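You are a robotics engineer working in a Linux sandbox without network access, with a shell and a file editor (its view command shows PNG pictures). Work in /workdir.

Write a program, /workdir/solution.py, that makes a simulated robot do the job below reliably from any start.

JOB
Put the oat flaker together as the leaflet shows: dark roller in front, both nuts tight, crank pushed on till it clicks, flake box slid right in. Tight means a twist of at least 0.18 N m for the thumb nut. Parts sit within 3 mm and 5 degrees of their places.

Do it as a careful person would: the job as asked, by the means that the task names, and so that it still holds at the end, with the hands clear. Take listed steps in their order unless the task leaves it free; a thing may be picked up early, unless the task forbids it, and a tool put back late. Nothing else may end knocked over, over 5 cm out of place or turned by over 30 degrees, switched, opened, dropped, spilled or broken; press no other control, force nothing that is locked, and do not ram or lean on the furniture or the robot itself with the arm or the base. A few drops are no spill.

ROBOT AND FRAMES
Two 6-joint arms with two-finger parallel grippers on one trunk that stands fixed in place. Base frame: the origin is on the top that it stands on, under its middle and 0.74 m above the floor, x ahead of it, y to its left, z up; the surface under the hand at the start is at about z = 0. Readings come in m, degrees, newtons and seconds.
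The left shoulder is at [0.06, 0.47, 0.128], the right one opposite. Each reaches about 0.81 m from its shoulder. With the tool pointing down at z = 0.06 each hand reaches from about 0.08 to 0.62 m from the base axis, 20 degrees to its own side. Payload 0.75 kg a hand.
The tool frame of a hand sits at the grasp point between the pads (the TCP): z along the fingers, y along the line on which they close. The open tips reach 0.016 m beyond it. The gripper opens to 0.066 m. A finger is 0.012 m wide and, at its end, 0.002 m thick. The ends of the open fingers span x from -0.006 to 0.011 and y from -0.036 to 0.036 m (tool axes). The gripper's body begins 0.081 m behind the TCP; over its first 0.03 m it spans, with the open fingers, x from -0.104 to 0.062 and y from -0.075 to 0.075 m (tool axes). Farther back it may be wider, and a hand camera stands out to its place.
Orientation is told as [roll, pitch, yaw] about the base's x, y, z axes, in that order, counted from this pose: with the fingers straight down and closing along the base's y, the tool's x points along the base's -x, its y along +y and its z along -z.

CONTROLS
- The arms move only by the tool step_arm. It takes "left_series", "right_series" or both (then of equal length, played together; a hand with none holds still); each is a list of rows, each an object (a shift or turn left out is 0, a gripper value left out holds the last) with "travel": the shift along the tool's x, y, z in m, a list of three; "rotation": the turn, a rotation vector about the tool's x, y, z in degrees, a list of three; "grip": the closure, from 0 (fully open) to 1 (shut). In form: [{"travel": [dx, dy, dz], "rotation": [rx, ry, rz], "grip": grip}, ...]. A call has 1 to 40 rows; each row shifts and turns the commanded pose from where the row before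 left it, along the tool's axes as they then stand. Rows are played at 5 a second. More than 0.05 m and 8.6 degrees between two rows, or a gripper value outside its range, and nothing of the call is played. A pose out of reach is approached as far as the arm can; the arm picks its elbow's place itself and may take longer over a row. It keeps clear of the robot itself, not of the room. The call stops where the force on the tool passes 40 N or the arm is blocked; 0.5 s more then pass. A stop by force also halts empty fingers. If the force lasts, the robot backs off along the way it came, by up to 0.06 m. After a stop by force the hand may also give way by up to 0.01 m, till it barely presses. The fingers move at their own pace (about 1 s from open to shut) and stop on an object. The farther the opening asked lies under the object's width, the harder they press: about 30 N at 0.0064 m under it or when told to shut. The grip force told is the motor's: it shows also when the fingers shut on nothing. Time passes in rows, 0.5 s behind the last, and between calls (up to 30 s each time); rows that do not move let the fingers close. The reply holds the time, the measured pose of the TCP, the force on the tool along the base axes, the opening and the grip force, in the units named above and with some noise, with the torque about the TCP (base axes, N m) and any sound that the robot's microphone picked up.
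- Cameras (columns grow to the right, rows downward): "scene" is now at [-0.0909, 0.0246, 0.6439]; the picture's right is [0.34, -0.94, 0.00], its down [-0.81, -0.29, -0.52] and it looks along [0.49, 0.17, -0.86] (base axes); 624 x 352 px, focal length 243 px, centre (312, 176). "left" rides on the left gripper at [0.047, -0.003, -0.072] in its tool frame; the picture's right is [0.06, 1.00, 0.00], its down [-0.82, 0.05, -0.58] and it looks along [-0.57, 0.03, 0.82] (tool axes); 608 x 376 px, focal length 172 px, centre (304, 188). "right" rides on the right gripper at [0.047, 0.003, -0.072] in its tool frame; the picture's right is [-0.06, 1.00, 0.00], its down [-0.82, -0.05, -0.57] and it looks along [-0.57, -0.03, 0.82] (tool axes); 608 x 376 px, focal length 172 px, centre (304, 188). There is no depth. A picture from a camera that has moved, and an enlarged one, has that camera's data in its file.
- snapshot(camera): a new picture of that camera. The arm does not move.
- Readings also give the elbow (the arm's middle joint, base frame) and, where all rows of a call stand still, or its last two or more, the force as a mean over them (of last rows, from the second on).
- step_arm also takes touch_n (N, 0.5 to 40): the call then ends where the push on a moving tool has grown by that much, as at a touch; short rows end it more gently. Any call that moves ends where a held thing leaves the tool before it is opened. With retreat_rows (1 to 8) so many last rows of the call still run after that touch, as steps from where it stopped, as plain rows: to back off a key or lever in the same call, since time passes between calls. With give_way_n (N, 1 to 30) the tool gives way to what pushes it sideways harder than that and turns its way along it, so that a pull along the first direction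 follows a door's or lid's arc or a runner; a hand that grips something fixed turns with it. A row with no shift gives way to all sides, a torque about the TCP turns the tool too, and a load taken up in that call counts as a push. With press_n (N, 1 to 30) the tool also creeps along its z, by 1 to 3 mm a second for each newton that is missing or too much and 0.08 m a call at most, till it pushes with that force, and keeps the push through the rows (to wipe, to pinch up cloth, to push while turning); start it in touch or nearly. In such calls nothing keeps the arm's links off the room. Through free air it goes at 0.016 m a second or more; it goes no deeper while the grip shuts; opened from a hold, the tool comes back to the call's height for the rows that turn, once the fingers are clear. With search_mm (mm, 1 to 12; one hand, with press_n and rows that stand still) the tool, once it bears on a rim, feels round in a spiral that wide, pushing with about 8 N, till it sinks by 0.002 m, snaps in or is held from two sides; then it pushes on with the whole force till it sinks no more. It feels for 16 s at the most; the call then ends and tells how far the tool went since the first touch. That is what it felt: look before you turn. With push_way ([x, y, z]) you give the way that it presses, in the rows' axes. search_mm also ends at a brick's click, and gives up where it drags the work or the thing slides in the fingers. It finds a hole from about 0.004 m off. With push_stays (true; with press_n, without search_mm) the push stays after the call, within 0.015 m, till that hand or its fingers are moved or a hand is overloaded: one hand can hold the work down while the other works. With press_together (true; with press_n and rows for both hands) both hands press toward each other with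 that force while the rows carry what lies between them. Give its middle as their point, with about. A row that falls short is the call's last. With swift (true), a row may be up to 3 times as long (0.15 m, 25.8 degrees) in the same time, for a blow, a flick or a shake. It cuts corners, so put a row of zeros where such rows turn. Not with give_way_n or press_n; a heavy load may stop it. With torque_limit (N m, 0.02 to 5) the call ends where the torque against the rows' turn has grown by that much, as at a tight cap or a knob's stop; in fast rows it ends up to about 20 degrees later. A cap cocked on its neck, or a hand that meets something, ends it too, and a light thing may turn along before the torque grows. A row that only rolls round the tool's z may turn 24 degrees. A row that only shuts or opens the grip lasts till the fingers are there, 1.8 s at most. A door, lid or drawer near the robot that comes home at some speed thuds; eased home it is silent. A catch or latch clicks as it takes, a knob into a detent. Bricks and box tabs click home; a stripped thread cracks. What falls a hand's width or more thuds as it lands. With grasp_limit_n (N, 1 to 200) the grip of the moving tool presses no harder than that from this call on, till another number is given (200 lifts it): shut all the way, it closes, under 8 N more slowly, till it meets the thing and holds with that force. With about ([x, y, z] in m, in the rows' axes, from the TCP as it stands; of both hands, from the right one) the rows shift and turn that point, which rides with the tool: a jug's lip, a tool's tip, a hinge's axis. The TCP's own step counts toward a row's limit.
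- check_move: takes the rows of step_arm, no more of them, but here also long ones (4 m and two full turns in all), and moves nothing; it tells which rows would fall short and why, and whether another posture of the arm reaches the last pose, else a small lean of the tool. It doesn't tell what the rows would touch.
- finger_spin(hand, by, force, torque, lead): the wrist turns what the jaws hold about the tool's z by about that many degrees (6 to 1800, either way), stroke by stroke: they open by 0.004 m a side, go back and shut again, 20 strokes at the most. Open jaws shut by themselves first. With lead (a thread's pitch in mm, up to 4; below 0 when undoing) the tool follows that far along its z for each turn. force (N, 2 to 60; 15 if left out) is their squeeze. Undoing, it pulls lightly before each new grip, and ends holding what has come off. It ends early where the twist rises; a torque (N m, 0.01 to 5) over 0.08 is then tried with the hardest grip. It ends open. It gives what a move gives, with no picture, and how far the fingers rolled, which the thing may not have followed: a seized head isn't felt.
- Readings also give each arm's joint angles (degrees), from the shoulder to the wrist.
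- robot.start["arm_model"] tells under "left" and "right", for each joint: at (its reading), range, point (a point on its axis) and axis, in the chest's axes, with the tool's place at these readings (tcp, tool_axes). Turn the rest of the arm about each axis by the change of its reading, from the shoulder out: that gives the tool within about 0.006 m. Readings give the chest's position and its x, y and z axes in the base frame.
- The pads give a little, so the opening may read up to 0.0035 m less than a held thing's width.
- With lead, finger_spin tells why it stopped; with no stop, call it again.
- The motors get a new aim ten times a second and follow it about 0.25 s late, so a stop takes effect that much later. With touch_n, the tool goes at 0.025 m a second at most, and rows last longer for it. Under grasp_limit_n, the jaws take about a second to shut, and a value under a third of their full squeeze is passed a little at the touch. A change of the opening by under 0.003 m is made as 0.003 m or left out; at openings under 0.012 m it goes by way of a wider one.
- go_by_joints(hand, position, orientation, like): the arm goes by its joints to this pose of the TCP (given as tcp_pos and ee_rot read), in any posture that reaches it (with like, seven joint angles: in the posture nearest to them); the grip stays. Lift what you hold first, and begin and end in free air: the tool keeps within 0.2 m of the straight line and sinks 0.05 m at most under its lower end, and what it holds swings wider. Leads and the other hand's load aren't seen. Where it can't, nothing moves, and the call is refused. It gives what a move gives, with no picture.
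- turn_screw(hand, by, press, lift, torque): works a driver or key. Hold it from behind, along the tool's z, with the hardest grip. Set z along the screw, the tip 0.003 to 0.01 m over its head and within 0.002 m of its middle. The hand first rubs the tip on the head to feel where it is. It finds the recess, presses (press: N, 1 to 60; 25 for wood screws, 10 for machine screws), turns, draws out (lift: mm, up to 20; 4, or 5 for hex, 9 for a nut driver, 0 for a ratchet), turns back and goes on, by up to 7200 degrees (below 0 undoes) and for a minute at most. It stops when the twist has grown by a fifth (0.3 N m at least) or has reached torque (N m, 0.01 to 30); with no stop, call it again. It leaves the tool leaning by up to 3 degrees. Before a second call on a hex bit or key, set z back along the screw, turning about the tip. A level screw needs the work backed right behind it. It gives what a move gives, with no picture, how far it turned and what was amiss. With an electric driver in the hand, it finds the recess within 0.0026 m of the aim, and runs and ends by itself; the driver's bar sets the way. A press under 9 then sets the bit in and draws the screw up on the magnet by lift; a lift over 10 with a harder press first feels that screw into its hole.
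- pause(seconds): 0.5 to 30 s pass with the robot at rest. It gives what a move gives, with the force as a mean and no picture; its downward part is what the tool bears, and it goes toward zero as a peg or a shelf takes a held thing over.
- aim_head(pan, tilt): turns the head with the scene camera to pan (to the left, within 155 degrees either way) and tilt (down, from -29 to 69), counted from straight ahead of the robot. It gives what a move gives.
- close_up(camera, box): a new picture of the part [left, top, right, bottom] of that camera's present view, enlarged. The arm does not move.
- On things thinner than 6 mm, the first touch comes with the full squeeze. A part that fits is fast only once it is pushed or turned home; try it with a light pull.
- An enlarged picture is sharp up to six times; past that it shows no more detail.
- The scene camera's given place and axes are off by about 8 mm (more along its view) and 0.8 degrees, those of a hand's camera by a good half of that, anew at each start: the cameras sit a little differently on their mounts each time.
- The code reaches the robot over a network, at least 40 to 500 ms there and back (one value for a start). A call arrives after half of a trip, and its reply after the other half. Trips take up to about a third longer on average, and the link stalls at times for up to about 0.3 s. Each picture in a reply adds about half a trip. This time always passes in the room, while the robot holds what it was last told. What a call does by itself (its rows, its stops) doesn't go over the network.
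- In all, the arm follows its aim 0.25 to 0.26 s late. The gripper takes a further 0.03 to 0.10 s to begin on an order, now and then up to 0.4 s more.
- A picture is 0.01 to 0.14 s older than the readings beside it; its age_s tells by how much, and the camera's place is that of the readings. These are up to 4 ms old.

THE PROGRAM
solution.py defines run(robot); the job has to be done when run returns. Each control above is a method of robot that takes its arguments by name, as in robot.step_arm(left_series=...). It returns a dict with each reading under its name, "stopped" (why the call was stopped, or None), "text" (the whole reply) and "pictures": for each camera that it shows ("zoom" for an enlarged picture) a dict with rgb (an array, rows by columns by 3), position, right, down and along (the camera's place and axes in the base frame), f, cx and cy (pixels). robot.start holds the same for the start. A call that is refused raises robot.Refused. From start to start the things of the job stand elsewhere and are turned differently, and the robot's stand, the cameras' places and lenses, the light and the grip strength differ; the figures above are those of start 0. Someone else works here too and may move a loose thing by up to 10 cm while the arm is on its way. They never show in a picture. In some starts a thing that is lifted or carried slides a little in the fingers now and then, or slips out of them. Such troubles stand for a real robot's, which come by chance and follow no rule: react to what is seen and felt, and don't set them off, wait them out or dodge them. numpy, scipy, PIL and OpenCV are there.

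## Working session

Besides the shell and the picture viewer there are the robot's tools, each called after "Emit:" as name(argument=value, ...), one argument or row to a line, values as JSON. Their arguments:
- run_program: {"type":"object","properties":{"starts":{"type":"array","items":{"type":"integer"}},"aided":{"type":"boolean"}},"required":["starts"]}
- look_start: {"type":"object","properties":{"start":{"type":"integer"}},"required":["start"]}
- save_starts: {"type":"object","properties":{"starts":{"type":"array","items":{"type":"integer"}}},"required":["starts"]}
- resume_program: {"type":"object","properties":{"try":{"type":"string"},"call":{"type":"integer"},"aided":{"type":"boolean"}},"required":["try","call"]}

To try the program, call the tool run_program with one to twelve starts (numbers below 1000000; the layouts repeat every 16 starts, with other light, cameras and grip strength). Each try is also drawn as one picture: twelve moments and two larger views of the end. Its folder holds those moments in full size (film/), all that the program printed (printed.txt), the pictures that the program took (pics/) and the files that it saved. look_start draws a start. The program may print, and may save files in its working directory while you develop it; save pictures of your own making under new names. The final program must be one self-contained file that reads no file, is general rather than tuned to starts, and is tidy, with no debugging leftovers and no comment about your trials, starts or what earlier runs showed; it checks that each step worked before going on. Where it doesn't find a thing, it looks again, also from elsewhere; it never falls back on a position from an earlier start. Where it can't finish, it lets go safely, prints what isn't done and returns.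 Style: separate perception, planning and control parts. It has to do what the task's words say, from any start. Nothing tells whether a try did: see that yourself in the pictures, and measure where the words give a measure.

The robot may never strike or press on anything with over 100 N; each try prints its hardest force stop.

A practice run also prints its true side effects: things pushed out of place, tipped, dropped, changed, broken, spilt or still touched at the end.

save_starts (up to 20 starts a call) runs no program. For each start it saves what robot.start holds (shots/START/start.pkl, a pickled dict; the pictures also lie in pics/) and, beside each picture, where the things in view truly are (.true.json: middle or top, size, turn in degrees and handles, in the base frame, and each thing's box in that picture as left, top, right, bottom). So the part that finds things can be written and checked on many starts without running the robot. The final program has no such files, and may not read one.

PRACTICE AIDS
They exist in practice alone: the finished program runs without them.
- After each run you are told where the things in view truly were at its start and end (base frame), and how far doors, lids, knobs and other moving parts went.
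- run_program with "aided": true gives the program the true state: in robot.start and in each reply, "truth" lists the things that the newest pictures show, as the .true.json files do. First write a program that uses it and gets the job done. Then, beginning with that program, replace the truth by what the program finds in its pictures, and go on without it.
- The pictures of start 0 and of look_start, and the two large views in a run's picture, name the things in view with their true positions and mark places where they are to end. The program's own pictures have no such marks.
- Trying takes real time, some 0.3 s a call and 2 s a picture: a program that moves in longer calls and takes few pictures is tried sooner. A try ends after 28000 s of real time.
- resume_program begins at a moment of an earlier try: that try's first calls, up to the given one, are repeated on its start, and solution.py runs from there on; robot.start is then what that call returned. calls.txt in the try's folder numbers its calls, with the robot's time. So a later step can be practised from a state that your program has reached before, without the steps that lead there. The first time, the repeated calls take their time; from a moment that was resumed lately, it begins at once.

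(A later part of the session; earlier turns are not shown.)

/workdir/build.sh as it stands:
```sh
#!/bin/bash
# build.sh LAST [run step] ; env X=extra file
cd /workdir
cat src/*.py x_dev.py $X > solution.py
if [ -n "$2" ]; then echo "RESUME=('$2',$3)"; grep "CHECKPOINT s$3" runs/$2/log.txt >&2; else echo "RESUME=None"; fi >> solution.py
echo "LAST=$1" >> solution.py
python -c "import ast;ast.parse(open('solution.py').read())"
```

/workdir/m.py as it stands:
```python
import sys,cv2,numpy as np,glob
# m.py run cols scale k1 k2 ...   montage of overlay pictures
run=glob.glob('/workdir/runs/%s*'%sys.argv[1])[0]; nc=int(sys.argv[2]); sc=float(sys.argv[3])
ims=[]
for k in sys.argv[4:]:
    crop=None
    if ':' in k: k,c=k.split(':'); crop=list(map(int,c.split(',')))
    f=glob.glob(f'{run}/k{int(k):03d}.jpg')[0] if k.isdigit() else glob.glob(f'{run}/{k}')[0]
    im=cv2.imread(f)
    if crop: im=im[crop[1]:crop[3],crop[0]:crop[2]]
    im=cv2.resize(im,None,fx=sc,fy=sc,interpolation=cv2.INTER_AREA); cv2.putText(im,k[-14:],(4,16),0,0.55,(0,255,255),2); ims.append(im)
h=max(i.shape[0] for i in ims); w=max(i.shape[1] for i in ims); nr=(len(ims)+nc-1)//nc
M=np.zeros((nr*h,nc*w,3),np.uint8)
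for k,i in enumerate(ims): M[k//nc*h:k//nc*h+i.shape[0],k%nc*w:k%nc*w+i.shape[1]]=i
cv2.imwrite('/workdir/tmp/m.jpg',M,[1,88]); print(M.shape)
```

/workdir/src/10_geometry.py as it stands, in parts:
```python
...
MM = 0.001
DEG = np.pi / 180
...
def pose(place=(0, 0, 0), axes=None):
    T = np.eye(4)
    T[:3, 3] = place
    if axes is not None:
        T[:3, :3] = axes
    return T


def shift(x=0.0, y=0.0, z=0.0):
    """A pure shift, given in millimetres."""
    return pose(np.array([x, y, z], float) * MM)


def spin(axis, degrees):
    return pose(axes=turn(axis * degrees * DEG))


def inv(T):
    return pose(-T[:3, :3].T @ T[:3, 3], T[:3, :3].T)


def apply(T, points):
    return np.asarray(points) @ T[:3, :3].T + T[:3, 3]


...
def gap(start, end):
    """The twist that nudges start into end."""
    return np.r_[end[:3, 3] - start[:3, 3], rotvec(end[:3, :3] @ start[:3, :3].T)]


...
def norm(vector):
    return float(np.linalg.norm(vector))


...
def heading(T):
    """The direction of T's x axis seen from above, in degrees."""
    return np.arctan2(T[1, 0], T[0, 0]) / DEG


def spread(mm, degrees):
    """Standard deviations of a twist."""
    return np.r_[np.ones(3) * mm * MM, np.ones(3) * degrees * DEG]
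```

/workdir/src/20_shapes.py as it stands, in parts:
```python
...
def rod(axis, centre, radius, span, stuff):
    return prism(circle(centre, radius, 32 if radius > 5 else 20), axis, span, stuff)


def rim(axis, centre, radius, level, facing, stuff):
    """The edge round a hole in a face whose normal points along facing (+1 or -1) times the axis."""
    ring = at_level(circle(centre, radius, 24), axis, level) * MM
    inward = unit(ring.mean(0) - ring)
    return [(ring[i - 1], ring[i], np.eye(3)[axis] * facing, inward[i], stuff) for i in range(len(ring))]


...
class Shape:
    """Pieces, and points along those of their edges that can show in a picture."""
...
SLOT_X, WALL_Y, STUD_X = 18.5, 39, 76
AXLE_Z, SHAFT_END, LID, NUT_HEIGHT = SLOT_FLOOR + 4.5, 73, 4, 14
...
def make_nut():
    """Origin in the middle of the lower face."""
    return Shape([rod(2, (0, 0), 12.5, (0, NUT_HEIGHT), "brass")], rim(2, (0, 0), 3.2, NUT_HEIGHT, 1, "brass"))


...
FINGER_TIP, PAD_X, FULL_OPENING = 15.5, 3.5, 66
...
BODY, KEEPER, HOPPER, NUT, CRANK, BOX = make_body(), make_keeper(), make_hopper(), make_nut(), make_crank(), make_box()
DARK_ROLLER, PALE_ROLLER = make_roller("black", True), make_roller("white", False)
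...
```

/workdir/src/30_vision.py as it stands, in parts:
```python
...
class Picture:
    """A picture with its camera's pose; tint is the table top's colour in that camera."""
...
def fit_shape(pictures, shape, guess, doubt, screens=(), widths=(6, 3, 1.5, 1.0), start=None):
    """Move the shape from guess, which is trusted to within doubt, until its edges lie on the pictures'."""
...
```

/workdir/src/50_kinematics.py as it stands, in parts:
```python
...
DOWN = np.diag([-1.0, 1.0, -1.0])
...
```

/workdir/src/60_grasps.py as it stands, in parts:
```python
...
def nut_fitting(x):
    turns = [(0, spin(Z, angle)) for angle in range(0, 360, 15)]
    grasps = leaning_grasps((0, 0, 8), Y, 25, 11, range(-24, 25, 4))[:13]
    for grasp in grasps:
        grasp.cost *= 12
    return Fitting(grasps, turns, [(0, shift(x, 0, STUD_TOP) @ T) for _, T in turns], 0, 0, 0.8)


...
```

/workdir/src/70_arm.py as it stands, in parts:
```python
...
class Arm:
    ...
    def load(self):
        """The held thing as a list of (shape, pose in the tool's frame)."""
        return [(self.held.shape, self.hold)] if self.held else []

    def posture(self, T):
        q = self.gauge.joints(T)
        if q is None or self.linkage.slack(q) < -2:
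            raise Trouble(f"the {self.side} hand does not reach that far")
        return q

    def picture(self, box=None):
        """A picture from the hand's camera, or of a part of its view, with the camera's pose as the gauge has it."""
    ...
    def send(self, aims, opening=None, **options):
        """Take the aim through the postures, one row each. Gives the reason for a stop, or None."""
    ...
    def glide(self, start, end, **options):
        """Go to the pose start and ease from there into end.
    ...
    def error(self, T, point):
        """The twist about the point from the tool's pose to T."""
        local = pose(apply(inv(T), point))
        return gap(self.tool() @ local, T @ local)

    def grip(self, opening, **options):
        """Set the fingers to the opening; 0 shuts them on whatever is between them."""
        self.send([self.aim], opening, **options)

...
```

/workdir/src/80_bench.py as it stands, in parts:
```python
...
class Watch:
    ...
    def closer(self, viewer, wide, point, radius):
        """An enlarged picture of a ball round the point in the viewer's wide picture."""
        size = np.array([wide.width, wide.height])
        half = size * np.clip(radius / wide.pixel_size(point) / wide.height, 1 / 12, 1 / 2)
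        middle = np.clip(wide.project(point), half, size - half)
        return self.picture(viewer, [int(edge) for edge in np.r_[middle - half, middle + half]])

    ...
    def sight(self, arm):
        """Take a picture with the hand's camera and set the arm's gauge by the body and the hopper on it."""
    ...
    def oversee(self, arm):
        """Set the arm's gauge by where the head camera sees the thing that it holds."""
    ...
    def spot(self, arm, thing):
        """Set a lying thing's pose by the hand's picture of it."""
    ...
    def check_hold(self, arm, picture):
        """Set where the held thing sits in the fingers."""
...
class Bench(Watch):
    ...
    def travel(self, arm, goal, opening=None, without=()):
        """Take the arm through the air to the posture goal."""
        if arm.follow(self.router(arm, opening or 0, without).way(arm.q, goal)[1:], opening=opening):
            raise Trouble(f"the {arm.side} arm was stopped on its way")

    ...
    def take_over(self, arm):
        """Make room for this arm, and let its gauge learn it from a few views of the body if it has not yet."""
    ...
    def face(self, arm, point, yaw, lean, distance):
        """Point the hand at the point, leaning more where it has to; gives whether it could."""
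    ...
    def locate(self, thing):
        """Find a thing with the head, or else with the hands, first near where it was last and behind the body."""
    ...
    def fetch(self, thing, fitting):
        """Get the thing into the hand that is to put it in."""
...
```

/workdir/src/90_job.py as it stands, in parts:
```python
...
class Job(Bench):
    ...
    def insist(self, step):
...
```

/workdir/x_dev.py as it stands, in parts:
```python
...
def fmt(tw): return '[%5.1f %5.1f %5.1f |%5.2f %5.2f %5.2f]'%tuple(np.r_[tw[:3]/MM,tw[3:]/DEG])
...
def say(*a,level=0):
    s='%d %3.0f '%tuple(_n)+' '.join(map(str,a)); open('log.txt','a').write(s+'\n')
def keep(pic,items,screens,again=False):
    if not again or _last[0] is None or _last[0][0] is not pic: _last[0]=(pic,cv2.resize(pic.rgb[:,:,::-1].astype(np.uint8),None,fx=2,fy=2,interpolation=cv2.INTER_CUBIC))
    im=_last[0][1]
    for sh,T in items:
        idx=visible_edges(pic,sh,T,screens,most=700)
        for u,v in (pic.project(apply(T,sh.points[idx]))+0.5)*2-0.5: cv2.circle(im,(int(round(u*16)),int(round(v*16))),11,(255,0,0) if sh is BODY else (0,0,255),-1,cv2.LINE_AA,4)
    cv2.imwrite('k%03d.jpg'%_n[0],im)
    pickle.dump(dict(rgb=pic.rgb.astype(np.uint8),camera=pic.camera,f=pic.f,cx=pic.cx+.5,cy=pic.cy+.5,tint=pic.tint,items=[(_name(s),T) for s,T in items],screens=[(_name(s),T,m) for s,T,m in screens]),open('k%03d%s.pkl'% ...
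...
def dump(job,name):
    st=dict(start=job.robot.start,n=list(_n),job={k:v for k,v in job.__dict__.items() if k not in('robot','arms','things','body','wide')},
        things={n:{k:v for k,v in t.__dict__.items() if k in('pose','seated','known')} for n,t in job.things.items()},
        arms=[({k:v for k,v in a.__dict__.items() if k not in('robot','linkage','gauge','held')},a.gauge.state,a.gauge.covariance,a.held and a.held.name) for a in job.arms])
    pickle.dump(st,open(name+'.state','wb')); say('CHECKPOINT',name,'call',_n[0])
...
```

```bash
cd /workdir && cat > l.sh <<'E'
#!/bin/bash
# l.sh [run] [grep -v pattern]
d=$(ls -d /workdir/runs/${1}* | tail -1); echo $d
grep -vE "  move${2:+|$2}" $d/log.txt | sed 's/  */ /g; s/\[ /[/g' | cut -c1-170
E
chmod +x l.sh; ./l.sh
```

```text
/workdir/runs/017_start4
211 209 PLAN first nut right 0.0 direct
213 215 spot first nut [2.5 -0.9 0.5 |-0.06 -0.04 0.02] 0.00 0.26 140
213 215 TROUBLE the first nut is no longer where it was
217 219 search first nut [0.56] (238 -202 -0 5°)
217 219 PLAN first nut right 0.0 direct
219 223 spot first nut [0.8 0.3 -0.1 |-0.10 -0.18 -0.05] 0.58 0.89 140
221 225 spot first nut [0.2 0.2 0.3 |-0.11 -0.34 0.27] 0.59 0.90 140
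223 228 spot first nut [0.4 0.4 -0.6 |-0.03 -0.45 0.14] 0.47 0.85 140
223 228 at grasp [-0.4 1.2 0.2 |-0.01 -0.24 0.03]
224 230 closed 23.8 of 25.0
226 231 hold first nut [-0.6 -0.0 0.3 | 0.34 -4.09 0.01] 0.96 105 w 23.8
226 231 lean 0.0 seat 180.0
228 235 sight body [0.9 -0.0 -0.4 | 0.21 0.22 -0.03] 0.97 212 
228 235 sight hopper [0.1 -0.6 0.1 | 0.15 0.01 0.04] 0.92 400 
228 235 hold first nut [0.9 -0.1 -0.8 |-0.33 -2.87 -0.03] 0.97 105 w 23.8
230 238 sight body [0.3 -0.1 -0.1 | 0.04 0.03 0.01] 0.98 212 
230 238 sight hopper [0.1 -0.5 0.3 | 0.12 -0.01 0.06] 0.95 374 
230 238 hold first nut [0.3 -0.0 -0.3 | 0.20 -0.58 -0.07] 0.97 115 w 23.8
230 238 hover [2.0 -1.1 1.8 |-0.02 -0.76 -0.06]
232 240 sight body [0.2 -0.0 0.0 | 0.01 0.05 -0.01] 0.98 185 
232 240 sight hopper [-0.0 -0.4 0.2 | 0.08 -0.02 0.04] 0.93 376 
232 240 hold first nut [0.1 -0.0 -0.0 | 0.31 -0.57 -0.05] 0.97 115 w 23.8
232 240 hover [0.7 -0.6 1.4 |-0.22 -0.72 -0.09]
234 243 sight body [0.1 -0.0 -0.0 | 0.01 0.06 0.00] 0.99 187 
234 243 sight hopper [-0.1 -0.3 -0.2 | 0.07 -0.02 0.03] 0.94 374 
234 243 hold first nut [-0.1 -0.0 0.0 | 0.23 0.21 -0.05] 0.97 116 w 23.8
234 243 hover [-0.1 -1.0 -0.9 | 0.11 0.27 0.21]
236 246 sight body [0.2 0.0 -0.0 | 0.02 0.04 0.01] 0.98 187 
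236 246 sight hopper [0.0 -0.2 0.0 | 0.04 -0.01 0.02] 0.94 375 
236 246 hold first nut [0.1 0.1 -0.1 | 0.56 -0.16 0.02] 0.98 116 w 23.8
236 246 hover [-0.1 0.3 1.5 |-0.34 -0.05 0.20]
237 246 oversee [0.3 -0.3 0.4 | 0.08 0.08 0.06] 0.75 60
237 246 CHECKPOINT s6 call 237
239 249 sight body [0.1 -0.2 -0.0 | 0.02 0.07 -0.00] 0.97 192 
239 249 sight hopper [-0.1 -0.4 -0.0 | 0.07 -0.03 0.03] 0.93 372 
239 249 hold first nut [0.0 0.0 0.1 | 0.48 -0.11 0.07] 0.96 117 w 23.8
239 249 land [-1.0 -1.1 0.5 | 0.30 -0.40 0.02] [3. 6.9 5.1 -0.07 0.05 -0.01]
240 249 oversee [0.3 -0.6 0.4 | 0.14 0.10 0.10] 0.76 55
240 249 CHECKPOINT s7 call 240
```

```bash
cd /workdir && python m.py 017_start4 2 0.9 223:300,100,1000,520 239:300,100,1000,520 240:270,100,970,520 pics/*239*left.png 2>&1 || ls runs/017_start4/pics | tail -5
```

```text
Traceback (most recent call last):
  File "/workdir/m.py", line 8, in <module>
    f=glob.glob(f'{run}/k{int(k):03d}.jpg')[0] if k.isdigit() else glob.glob(f'{run}/{k}')[0]
                                                                   ~~~~~~~~~~~~~~~~~~~~~~~^^^
IndexError: list index out of range
271_zoom.png
273_right.json
273_right.png
274_zoom.json
274_zoom.png
```

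```bash
cd /workdir && python m.py 017_start4 2 1 223:300,100,1000,520 239:300,100,1000,520 240:270,100,970,520 226:300,100,1000,520
```

```text
(840, 1400, 3)
```

View /workdir/tmp/m.jpg

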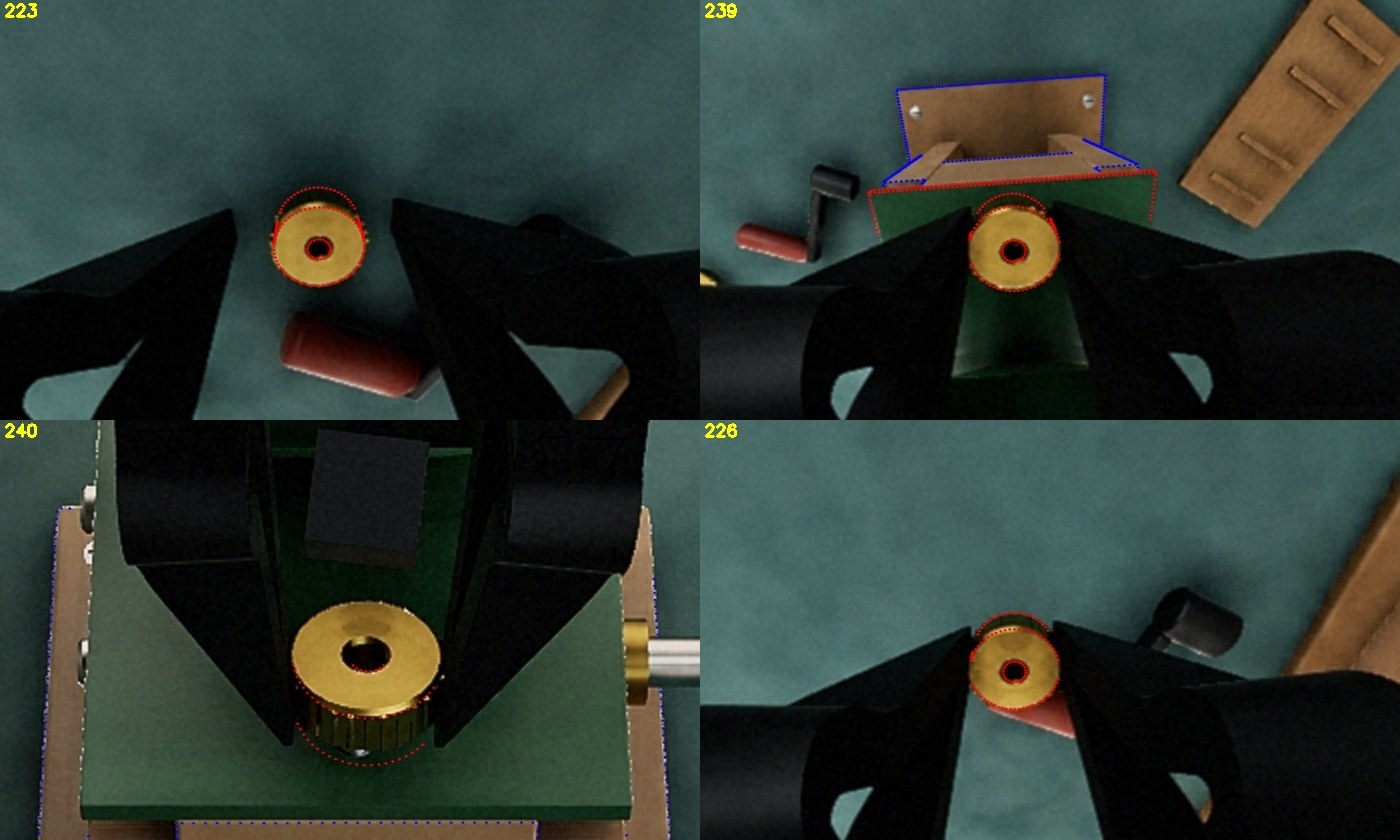

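```bash
cd /workdir && cat > x_i1.py <<'E'
def extra(job):
    arm=job.arms[1]; job.take_over(arm); nut=job.things['second nut']
    job.face(arm,nut.pose[:3,3],0,0,70); job.spot(arm,nut)
    p=apply(nut.pose,[0,0,.007]); away=arm.linkage.shoulder-p
    F=pose(p)@spin(Z,np.arctan2(away[1],away[0])/DEG+60)@spin(Y,55)@spin(X,180)@shift(z=-50)
    job.travel(arm,arm.posture(F)); w=arm.picture(); z=job.closer(arm,w,p,0.02); keep(z,[(NUT,nut.pose)],[])
    p=apply(job.body.pose,np.array([-18.5,-65,97.7])*MM)
    for yaw,lean in((-110,60),(-90,20)):
        F=pose(p)@spin(Z,yaw)@spin(Y,lean)@spin(X,180)@shift(z=-50)
        job.travel(arm,arm.posture(F)); w=job.sight(arm); z=job.closer(arm,w,p,0.02); keep(z,[(DARK_ROLLER,job.things['dark roller'].pose)],[])
E
X=x_i1.py ./build.sh 5 011_start4 5
```

```text
209 209 CHECKPOINT s5 call 209
```

Emit:
resume_program(
  try="011_start4",
  call=209,
)

```text
start 4: the program ran to its end; ended at 214 s after 3 calls; force stops 0; side effects: none; picture: runs/018_start4/film.png
truly, at the start (base frame, m): dark drive roller middle [0.196, 0.213, 0.026], turned 149.0 degrees; pale roller middle [0.266, 0.181, 0.026], turned 149.0 degrees; bearing keeper middle [0.436, 0.141, 0.024], turned 146.0 degrees; bearing keeper middle [0.441, 0.252, 0.024], turned -124.0 degrees; hopper middle [0.483, -0.176, 0.028], turned 34.0 degrees; flake box middle [0.245, 0.432, 0.022], turned 158.0 degrees; thumb nut middle [0.221, -0.276, 0.007], turned -100.0 degrees; thumb nut middle [0.327, -0.26, 0.007], turned 83.0 degrees; crank middle [0.272, -0.161, 0.01], turned -22.0 degrees; roller rest middle [0.232, 0.201, 0.006], turned -121.0 degrees
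truly, at the end (base frame, m): dark drive roller middle [0.301, -0.01, 0.098], turned -180.0 degrees; bearing keeper middle [0.321, 0.04, 0.128], turned 90.0 degrees; hopper middle [0.32, 0.0, 0.18], turned -90.0 degrees; flake box middle [0.245, 0.432, 0.022], turned 158.0 degrees; thumb nut middle [0.221, -0.276, 0.007], turned -100.0 degrees; thumb nut middle [0.348, -0.2, 0.007], turned 89.0 degrees; crank middle [0.272, -0.161, 0.01], turned -22.0 degrees; roller rest middle [0.232, 0.201, 0.006], turned -121.0 degrees; glass storage jar middle [0.67, -0.53, 0.082], turned -90.0 degrees; lid middle [0.67, -0.53, 0.167], turned -90.0 degrees
py", line 1451, in spot
    raise Trouble(f"the {thing.name} is no longer where it was")
<run_path>.Trouble: the second nut is no longer where it was
```

```bash
cd /workdir && ./l.sh; ls runs/018_start4/*.jpg runs/018_start4/pics/*zoom.png | tail -12
```

```text
/workdir/runs/018_start4
212 214 spot second nut [0.5 5.8 0.2 |-0.04 0.15 -0.00] 0.00 0.21 140
212 214 Traceback (most recent call last):
 File "solution.py", line 1746, in run
 if 'extra' in globals(): extra(job)
 ~~~~~^^^^^
 File "solution.py", line 1751, in extra
 job.face(arm,nut.pose[:3,3],0,0,70); job.spot(arm,nut)
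 ~~~~~~~~^^^^^^^^^
 File "solution.py", line 1451, in spot
 raise Trouble(f"the {thing.name} is no longer where it was")
<run_path>.Trouble: the second nut is no longer where it was

runs/018_start4/k212.jpgls: cannot access 'runs/018_start4/pics/*zoom.png': No such file or directory
```

```bash
cd /workdir && python - <<'E'
p='x_i1.py'; s=open(p).read()
s=s.replace("    job.face(arm,nut.pose[:3,3],0,0,70); job.spot(arm,nut)\n","""    def go():
        if nut.pose is None: job.locate(nut)
        job.face(arm,nut.pose[:3,3],0,0,70); job.spot(arm,nut)
    job.insist(go)
""")
open(p,'w').write(s)
E
X=x_i1.py ./build.sh 5 011_start4 5
```

```text
209 209 CHECKPOINT s5 call 209
```

Emit:
resume_program(
  try="011_start4",
  call=209,
)

```text
start 4: the program ran to its end; ended at 232 s after 16 calls; force stops 0; side effects: none; picture: runs/019_start4/film.png
truly, at the start (base frame, m): dark drive roller middle [0.196, 0.213, 0.026], turned 149.0 degrees; pale roller middle [0.266, 0.181, 0.026], turned 149.0 degrees; bearing keeper middle [0.436, 0.141, 0.024], turned 146.0 degrees; bearing keeper middle [0.441, 0.252, 0.024], turned -124.0 degrees; hopper middle [0.483, -0.176, 0.028], turned 34.0 degrees; flake box middle [0.245, 0.432, 0.022], turned 158.0 degrees; thumb nut middle [0.221, -0.276, 0.007], turned -100.0 degrees; thumb nut middle [0.327, -0.26, 0.007], turned 83.0 degrees; crank middle [0.272, -0.161, 0.01], turned -22.0 degrees; roller rest middle [0.232, 0.201, 0.006], turned -121.0 degrees
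truly, at the end (base frame, m): dark drive roller middle [0.301, -0.01, 0.098], turned -180.0 degrees; pale roller middle [0.339, -0.001, 0.098], turned -180.0 degrees; bearing keeper middle [0.321, 0.04, 0.128], turned 90.0 degrees; bearing keeper middle [0.32, -0.041, 0.128], turned 90.0 degrees; hopper middle [0.32, 0.0, 0.18], turned -90.0 degrees; flake box middle [0.245, 0.432, 0.022], turned 158.0 degrees; thumb nut middle [0.221, -0.276, 0.007], turned -100.0 degrees; thumb nut middle [0.353, -0.184, 0.007], turned 89.0 degrees; crank middle [0.272, -0.161, 0.01], turned -22.0 degrees; roller rest middle [0.232, 0.201, 0.006], turned -121.0 degrees
```

```bash
cd /workdir && ./l.sh; ls runs/019_start4/*.jpg runs/019_start4/pics/*zoom.png | tail -12
```

```text
/workdir/runs/019_start4
212 214 spot second nut [0.9 5.4 1.2 |-0.12 0.11 0.04] 0.00 0.31 140
212 214 TROUBLE the second nut is no longer where it was
215 217 search second nut [0.64] (344 -186 -0 -0°)
216 217 spot second nut [1.1 0.4 0.4 | 0.05 -0.17 0.64] 0.47 0.82 146
221 225 sight body [-0.1 -2.8 -0.9 |-0.44 0.30 -0.04] 0.99 346 
221 225 sight hopper [-0.3 -0.6 -0.4 | 0.33 -0.15 0.02] 0.88 352 
224 231 sight body [0.3 0.0 -0.0 |-0.21 0.05 0.12] 0.86 325 
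224 231 sight hopper [0.1 -0.6 0.2 | 0.17 -0.05 -0.02] 0.89 337 
runs/019_start4/k212.jpg
runs/019_start4/k216.jpg
runs/019_start4/k219.jpg
runs/019_start4/k221.jpg
runs/019_start4/k222.jpg
runs/019_start4/k224.jpg
runs/019_start4/k225.jpg
runs/019_start4/pics/247_zoom.png
runs/019_start4/pics/251_zoom.png
runs/019_start4/pics/254_zoom.png
runs/019_start4/pics/258_zoom.png
```

```bash
cd /workdir && python m.py 019_start4 2 0.6 219 222 225 221
```

```text
(902, 1460, 3)
```

View /workdir/tmp/m.jpg

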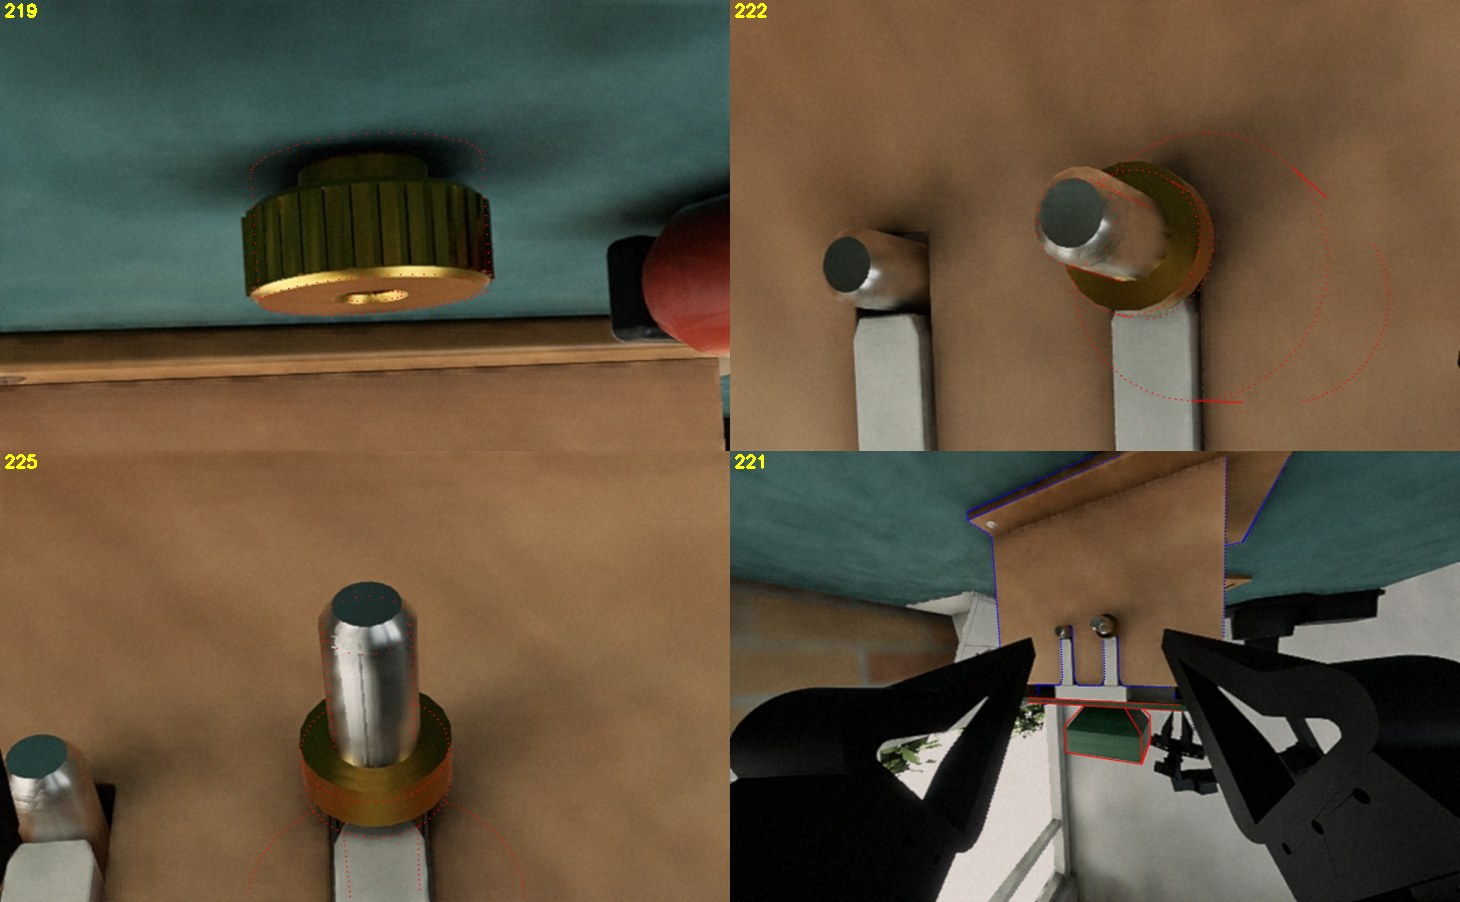

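```bash
cd /workdir && python - <<'E'
p='src/20_shapes.py'; s=open(p).read()
s=s.replace('''    return Shape([rod(2, (0, 0), 12.5, (0, NUT_HEIGHT), "brass")], rim(2, (0, 0), 3.2, NUT_HEIGHT, 1, "brass"))''',
'''    return Shape([rod(2, (0, 0), 12.6, (4.2, NUT_HEIGHT - 0.8), "brass"), rod(2, (0, 0), 6.8, (0, 4.2), "brass")],
                 rim(2, (0, 0), 3.2, NUT_HEIGHT - 0.5, 1, "brass"))''')
open(p,'w').write(s)
E
cat > x_n1.py <<'E'
def extra(job):
    thing=job.things['first nut']; fitting=nut_fitting(-STUD_X)
    for g in fitting.grasps: g.tool=g.tool@shift(PAD_X)
    plan=job.insist(lambda:job.fetch(thing,fitting)); arm=plan.arm; body=job.body.pose
    off=lambda mm: fitting.off(body,plan.seat,mm)
    tool=lambda mm: off(mm)@inv(arm.hold)
    job.travel(arm,arm.posture(tool(28))); job.check_hold(arm,job.sight(arm))
    for k in range(5):
        for i in range(3):
            arm.glide(tool(20),tool(4)); job.check_hold(arm,job.sight(arm)); e=gap(off(4),arm.tool()@arm.hold); say('hover',fmt(e))
            if norm(e[:2])<0.7*MM: break
        arm.glide(tool(14),tool(-9),free=False); job.check_hold(arm,job.sight(arm)); e=gap(off(0),arm.tool()@arm.hold); say('land',fmt(e),arm.wrench)
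        job.oversee(arm)
        dump(job,'s%d'%(7+k))
        if e[2]<-1.5*MM: break
E
X=x_n1.py ./build.sh 5 011_start4 5
```

```text
209 209 CHECKPOINT s5 call 209
```

Emit:
resume_program(
  try="011_start4",
  call=209,
)

```text
start 4: the program ran to its end; ended at 255 s after 35 calls; force stops 0; side effects: of nut0 is still touched; picture: runs/020_start4/film.png
truly, at the start (base frame, m): dark drive roller middle [0.196, 0.213, 0.026], turned 149.0 degrees; pale roller middle [0.266, 0.181, 0.026], turned 149.0 degrees; bearing keeper middle [0.436, 0.141, 0.024], turned 146.0 degrees; bearing keeper middle [0.441, 0.252, 0.024], turned -124.0 degrees; hopper middle [0.483, -0.176, 0.028], turned 34.0 degrees; flake box middle [0.245, 0.432, 0.022], turned 158.0 degrees; thumb nut middle [0.221, -0.276, 0.007], turned -100.0 degrees; thumb nut middle [0.327, -0.26, 0.007], turned 83.0 degrees; crank middle [0.272, -0.161, 0.01], turned -22.0 degrees; roller rest middle [0.232, 0.201, 0.006], turned -121.0 degrees
truly, at the end (base frame, m): dark drive roller middle [0.301, -0.01, 0.098], turned -180.0 degrees; pale roller middle [0.339, -0.001, 0.098], turned -180.0 degrees; bearing keeper middle [0.321, 0.04, 0.128], turned 90.0 degrees; bearing keeper middle [0.32, -0.041, 0.128], turned 90.0 degrees; hopper middle [0.32, 0.0, 0.18], turned -90.0 degrees; flake box middle [0.245, 0.432, 0.022], turned 158.0 degrees; thumb nut middle [0.244, 0.0, 0.17], turned -106.0 degrees; thumb nut middle [0.327, -0.26, 0.007], turned 83.0 degrees; crank middle [0.272, -0.161, 0.01], turned -22.0 degrees; roller rest middle [0.232, 0.201, 0.006], turned -121.0 degrees
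```

```bash
cd /workdir && ./l.sh "" sight
```

```text
/workdir/runs/020_start4
211 209 PLAN first nut right 0.0 direct
213 215 spot first nut [2.6 -1.6 0.4 |-0.08 -0.06 0.05] 0.00 0.27 132
213 215 TROUBLE the first nut is no longer where it was
217 218 search first nut [0.61] (238 -202 0 0°)
217 218 PLAN first nut right 0.0 direct
219 223 spot first nut [0.0 0.6 0.8 |-0.01 -0.24 0.23] 0.61 0.92 130
221 225 spot first nut [0.5 0.6 0.5 |-0.12 -0.22 -0.07] 0.63 0.94 130
223 227 spot first nut [-0.3 0.1 0.2 | 0.03 -0.28 0.40] 0.64 0.95 130
223 227 at grasp [-0.1 -0.5 0.5 | 0.09 -0.31 0.10]
224 229 closed 23.8 of 25.0
226 231 hold first nut [-0.0 -0.1 0.6 |-0.27 -0.67 0.08] 1.00 102 w 23.8
228 235 hold first nut [0.4 -0.2 -0.4 |-0.57 -1.85 0.04] 0.98 103 w 23.8
230 238 hold first nut [0.1 -0.1 -0.2 |-0.58 0.02 0.01] 0.98 103 w 23.8
230 238 hover [1.6 -1.7 1.8 | 0.75 -0.29 -0.15]
232 240 hold first nut [-0.0 -0.0 0.0 |-0.57 0.06 -0.01] 0.98 103 w 23.8
232 240 hover [0.8 -0.2 0.7 | 0.75 -0.13 0.15]
234 243 hold first nut [0.0 -0.0 -0.1 |-0.32 0.10 -0.02] 0.98 103 w 23.8
234 243 hover [-1.1 -0.1 0.0 | 0.47 0.23 0.17]
236 246 hold first nut [0.1 -0.1 -0.2 |-0.22 -0.06 0.00] 0.95 103 w 23.8
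236 246 land [-1.8 -0.2 2.5 | 1.37 -0.15 0.05] [2.3 6.1 7.6 -0.17 0.02 -0.05]
237 246 oversee [-0.0 -0.1 -0.1 | 0.03 -0.01 0.03] 1.00 24
237 246 CHECKPOINT s7 call 237
239 249 hold first nut [-0.0 0.0 0.0 |-0.26 0.01 -0.02] 0.98 104 w 23.8
239 249 hover [-0.9 0.2 0.9 | 0.33 0.14 -0.02]
241 252 hold first nut [-0.2 0.0 0.3 |-0.11 -0.00 -0.02] 0.97 105 w 23.8
241 252 hover [-0.2 -0.2 -0.8 | 0.06 0.14 0.11]
243 254 hold first nut [1.5 -0.4 -0.8 |-0.20 -2.19 -0.06] 0.92 104 w 24.0
243 254 land [-1.1 0.4 -2.6 | 0.94 -2.23 0.42] [3.2 8.4 4.8 -0.05 0.01 0. ]
244 254 oversee [-0.1 -0.1 -0.1 | 0.03 -0.02 0.02] 0.90 30
244 254 CHECKPOINT s8 call 244
```

```bash
cd /workdir && cat > x_n2.py <<'E'
def extra(job):
    arm=job.arms[1]; thing=arm.held; hold=arm.hold; body=job.body.pose; arm.held=None
    e5=np.eye(6)[5]*arm.linkage.sense*DEG
    def rep(tag):
        T=inv(body)@arm.tool(); say(tag,'tcp',T[:3,3]/MM,'yaw %.1f'%heading(T),'w %.1f'%arm.opening,arm.wrench)
    base=arm.aim.copy(); rep('start')
    arm.send([base+20*e5,base+40*e5]); rep('turned')
    for k in range(14):
        arm.grip(33)
        if k%4==0:
            pic=arm.picture(); z=job.closer(arm,pic,apply(body,[-.076,0,.17]),0.02); keep(z,[],[])
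            z=job.closer(None,job.wide,apply(body,[-.076,0,.17]),0.02); keep(z,[],[])
        arm.send([base+a*e5 for a in (20,0,-20,-40)]); arm.grip(21)
        stop=arm.send([base+a*e5 for a in (-20,0,20,40)],torque_limit=0.1); rep('stroke %d'%k)
        if stop: break
    dump(job,'s9')
E
X=x_n2.py ./build.sh 5 020_start4 8
```

```text
244 254 CHECKPOINT s8 call 244
```

Emit:
resume_program(
  try="020_start4",
  call=244,
)

```text
start 4: the program ran to its end; ended at 330 s after 70 calls; force stops 0; side effects: of nut0 is still touched; picture: runs/021_start4/film.png
truly, at the start (base frame, m): dark drive roller middle [0.196, 0.213, 0.026], turned 149.0 degrees; pale roller middle [0.266, 0.181, 0.026], turned 149.0 degrees; bearing keeper middle [0.436, 0.141, 0.024], turned 146.0 degrees; bearing keeper middle [0.441, 0.252, 0.024], turned -124.0 degrees; hopper middle [0.483, -0.176, 0.028], turned 34.0 degrees; flake box middle [0.245, 0.432, 0.022], turned 158.0 degrees; thumb nut middle [0.221, -0.276, 0.007], turned -100.0 degrees; thumb nut middle [0.327, -0.26, 0.007], turned 83.0 degrees; crank middle [0.272, -0.161, 0.01], turned -22.0 degrees; roller rest middle [0.232, 0.201, 0.006], turned -121.0 degrees
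truly, at the end (base frame, m): dark drive roller middle [0.301, -0.01, 0.098], turned -180.0 degrees; bearing keeper middle [0.321, 0.04, 0.128], turned 90.0 degrees; hopper middle [0.32, 0.0, 0.18], turned -90.0 degrees; flake box middle [0.245, 0.432, 0.022], turned 158.0 degrees; thumb nut middle [0.244, 0.0, 0.167], turned -75.0 degrees; thumb nut middle [0.327, -0.26, 0.007], turned 83.0 degrees; crank middle [0.272, -0.161, 0.01], turned -22.0 degrees; roller rest middle [0.232, 0.201, 0.006], turned -121.0 degrees
```

```bash
cd /workdir && ./l.sh "" sight;  ls runs/021_start4/*.jpg
```

```text
/workdir/runs/021_start4
245 254 start tcp [-75.79 0.91 183.12] yaw -179.6 w 24.0 [3.2 8.4 4.8 -0.05 0.01 0. ]
246 256 turned tcp [-75.47 1.22 183. ] yaw 140.9 w 24.0 [3.6 9.7 0.9 0.25 -0.1 0.04]
253 261 stroke 0 tcp [-76.41 1.86 182.46] yaw 141.1 w 24.3 [4.1 8.7 0.6 0.09 -0.05 0.01]
257 266 stroke 1 tcp [-78.21 2.98 181.96] yaw 141.5 w 24.3 [2.8 8.7 -2.8 0.18 -0.08 0.08]
261 271 stroke 2 tcp [-77.21 2.48 182.86] yaw 141.4 w 24.3 [4.2 11.2 -1. 0.17 -0.03 0.09]
265 277 stroke 3 tcp [-78.11 3.28 183.86] yaw 141.3 w 24.1 [2.9 12. -0.4 0.19 -0.04 0.07]
272 282 stroke 4 tcp [-78.22 3.47 184.96] yaw 141.6 w 24.1 [2.2 11.3 -0.3 0.13 -0.01 0.05]
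276 287 stroke 5 tcp [-78.22 3.06 184.85] yaw 141.0 w 24.1 [3.2 11.1 0.6 0.08 -0.03 0.08]
280 292 stroke 6 tcp [-78.92 3.66 185.36] yaw 141.6 w 24.1 [3. 11.6 -0.5 0.17 -0.01 0.12]
284 298 stroke 7 tcp [-77.92 3.05 186.16] yaw 141.1 w 24.1 [3.2 9.5 -0.1 0.05 0.05 0.11]
291 304 stroke 8 tcp [-78.92 3.56 186.06] yaw 141.1 w 24.1 [3.8 12.3 1.2 0.12 0.03 0.14]
295 309 stroke 9 tcp [-78.02 3.25 188.16] yaw 141.5 w 24.1 [2.3 11.4 0.4 0.13 -0.01 0.07]
299 314 stroke 10 tcp [-78.42 3.36 187.57] yaw 141.4 w 24.0 [3.4 12.9 0.7 0.07 0.04 0.04]
303 319 stroke 11 tcp [-78.42 3.56 187.46] yaw 141.7 w 24.1 [3.2 10.6 0. 0.13 -0.01 0.09]
310 325 stroke 12 tcp [-79.02 3.55 187.26] yaw 141.1 w 24.1 [2.3 10.3 0.4 0.16 -0.02 0.12]
314 330 stroke 13 tcp [-77.82 2.76 187.77] yaw 141.4 w 24.0 [2.4 8.5 -0.8 0.13 0.02 0.07]
314 330 CHECKPOINT s9 call 314
runs/021_start4/k249.jpg
runs/021_start4/k250.jpg
runs/021_start4/k268.jpg
runs/021_start4/k269.jpg
runs/021_start4/k287.jpg
runs/021_start4/k288.jpg
runs/021_start4/k306.jpg
runs/021_start4/k307.jpg
```

```bash
cd /workdir && python m.py 021_start4 2 0.5 249 250 306 307
```

```text
(752, 1248, 3)
```

View /workdir/tmp/m.jpg

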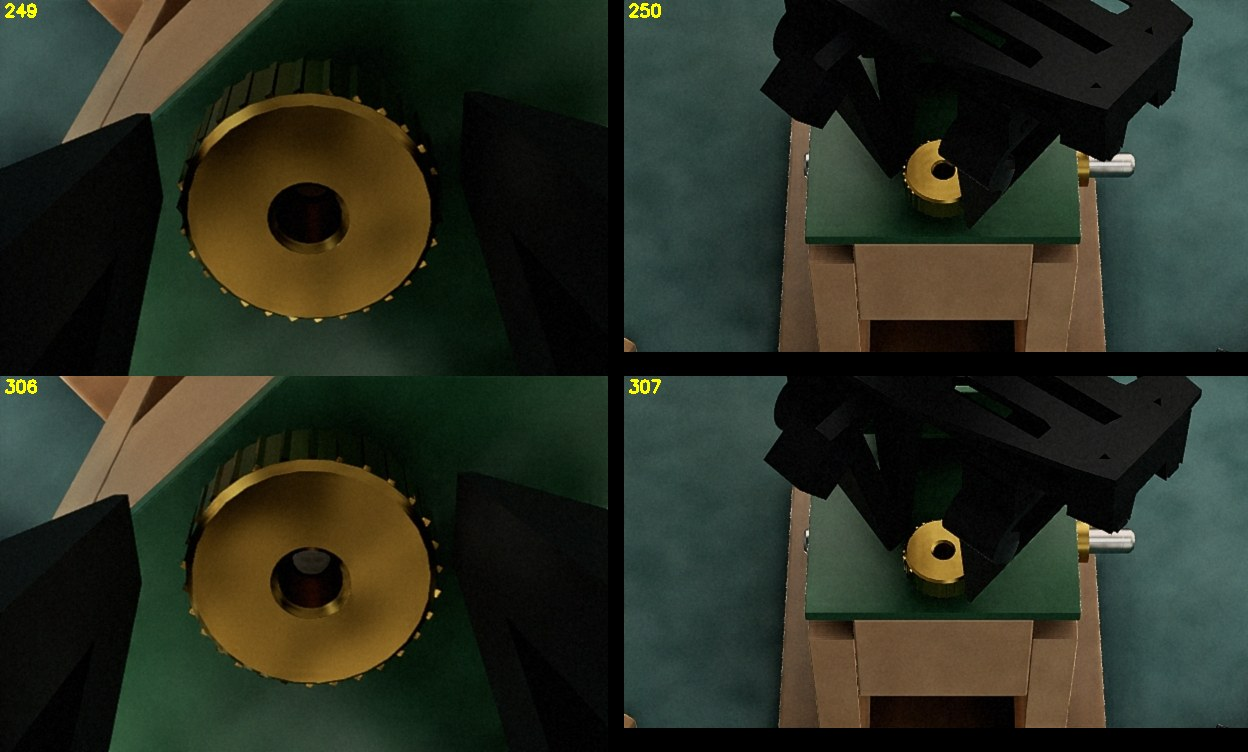

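```bash
cd /workdir && cat > e4.py <<'E'
from dev import *
st=pickle.load(open('runs/020_start4/s8.state','rb')); body=st['things']['body']['pose']; mount=st['arms'][1][0]['mount']; hop=st['things']['hopper']['pose']
for k in (249,268,287,306):
    d=pickle.load(open('runs/021_start4/k%d.pkl'%k,'rb'))
    nom=st['arms'][1][0]['nominal']
    p=Picture(d,d['camera'],d['tint'])
    print(k,(inv(body)@d['camera'])[:3,3]/MM)
    f=fit_shape([p],NUT,body@shift(-76,0,162),spread(3,0.2),[],np.geomspace(25,1,12)); print('  nut',(inv(body)@f.pose)[:3,3]/MM,f.support)
E
python e4.py
```

```text
249 [-109.4173   35.3542  259.7751]
  nut [-75.4111  -0.4362 161.2227] 0.8076923076923077
268 [-110.5474   34.7341  261.2233]
  nut [-77.5118   1.7924 164.1976] 0.8692307692307693
287 [-111.6699   35.1766  263.388 ]
  nut [-77.4933   1.6107 163.396 ] 0.8307692307692308
306 [-111.4645   34.0452  264.8863]
  nut [-75.346   -0.3283 158.483 ] 0.7384615384615385
```

```bash
cd /workdir && cat > x_n2.py <<'E'
def extra(job):
    arm=job.arms[1]; thing=arm.held; hold=arm.hold; body=job.body.pose; arm.held=None
    F=body@shift(-76,0,156+5+15.5)@pose(axes=DOWN)
    P=lambda a,up=0: pose(up*MM*Z)@F@spin(Z,a)@shift(-PAD_X)
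    def rep(tag):
        T=inv(body)@arm.tool()@shift(PAD_X); say(tag,'pads',T[:3,3]/MM,'yaw %.1f'%heading(T),'w %.1f'%arm.opening,arm.wrench,'lag %.1f'%((arm.aim-arm.q)[5]/DEG))
    arm.grip(35)
    for k in range(40):
        if k==0 or abs(arm.error(P(40),F[:3,3])[:3]).max()>2*MM:
            arm.glide(P(-40,8),P(-40)); rep('glide'); lead=arm.aim-arm.posture(P(-40))
        else: arm.send([arm.posture(P(a))+lead for a in (20,0,-20,-40)])
        arm.grip(21)
        stop=arm.send([arm.posture(P(a))+lead for a in (-20,0,20,40)],torque_limit=0.2); rep('stroke %d'%k)
        if stop: break
        arm.grip(35)
    dump(job,'s9')
    e5=np.eye(6)[5]*arm.linkage.sense*DEG
    arm.grip(35); arm.glide(P(-40,8),P(-40)); arm.grip(0); rep('shut')
    for k in range(20):
        arm.send([arm.aim+e5*(1 if k<10 else 5)]); rep('more')
    arm.grip(35); rep('open')
E
X=x_n2.py ./build.sh 5 020_start4 8
```

```text
244 254 CHECKPOINT s8 call 244
```

Emit:
resume_program(
  try="020_start4",
  call=244,
)

```text
start 4: the program ran to its end; ended at 412 s after 93 calls; force stops 0; side effects: none; picture: runs/022_start4/film.png
truly, at the start (base frame, m): dark drive roller middle [0.196, 0.213, 0.026], turned 149.0 degrees; pale roller middle [0.266, 0.181, 0.026], turned 149.0 degrees; bearing keeper middle [0.436, 0.141, 0.024], turned 146.0 degrees; bearing keeper middle [0.441, 0.252, 0.024], turned -124.0 degrees; hopper middle [0.483, -0.176, 0.028], turned 34.0 degrees; flake box middle [0.245, 0.432, 0.022], turned 158.0 degrees; thumb nut middle [0.221, -0.276, 0.007], turned -100.0 degrees; thumb nut middle [0.327, -0.26, 0.007], turned 83.0 degrees; crank middle [0.272, -0.161, 0.01], turned -22.0 degrees; roller rest middle [0.232, 0.201,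 0.006], turned -121.0 degrees
truly, at the end (base frame, m): dark drive roller middle [0.301, -0.01, 0.098], turned -180.0 degrees; pale roller middle [0.339, -0.001, 0.098], turned -180.0 degrees; bearing keeper middle [0.32, 0.038, 0.128], turned 91.0 degrees; bearing keeper middle [0.32, -0.041, 0.128], turned 90.0 degrees; hopper middle [0.321, 0.001, 0.18], turned -90.0 degrees; flake box middle [0.245, 0.432, 0.022], turned 158.0 degrees; thumb nut middle [0.244, 0.0, 0.167], turned -33.0 degrees; thumb nut middle [0.327, -0.26, 0.007], turned 83.0 degrees; crank middle [0.272, -0.161, 0.01], turned -22.0 degrees; roller rest middle [0.232, 0.201, 0.006], turned -121.0 degrees
```

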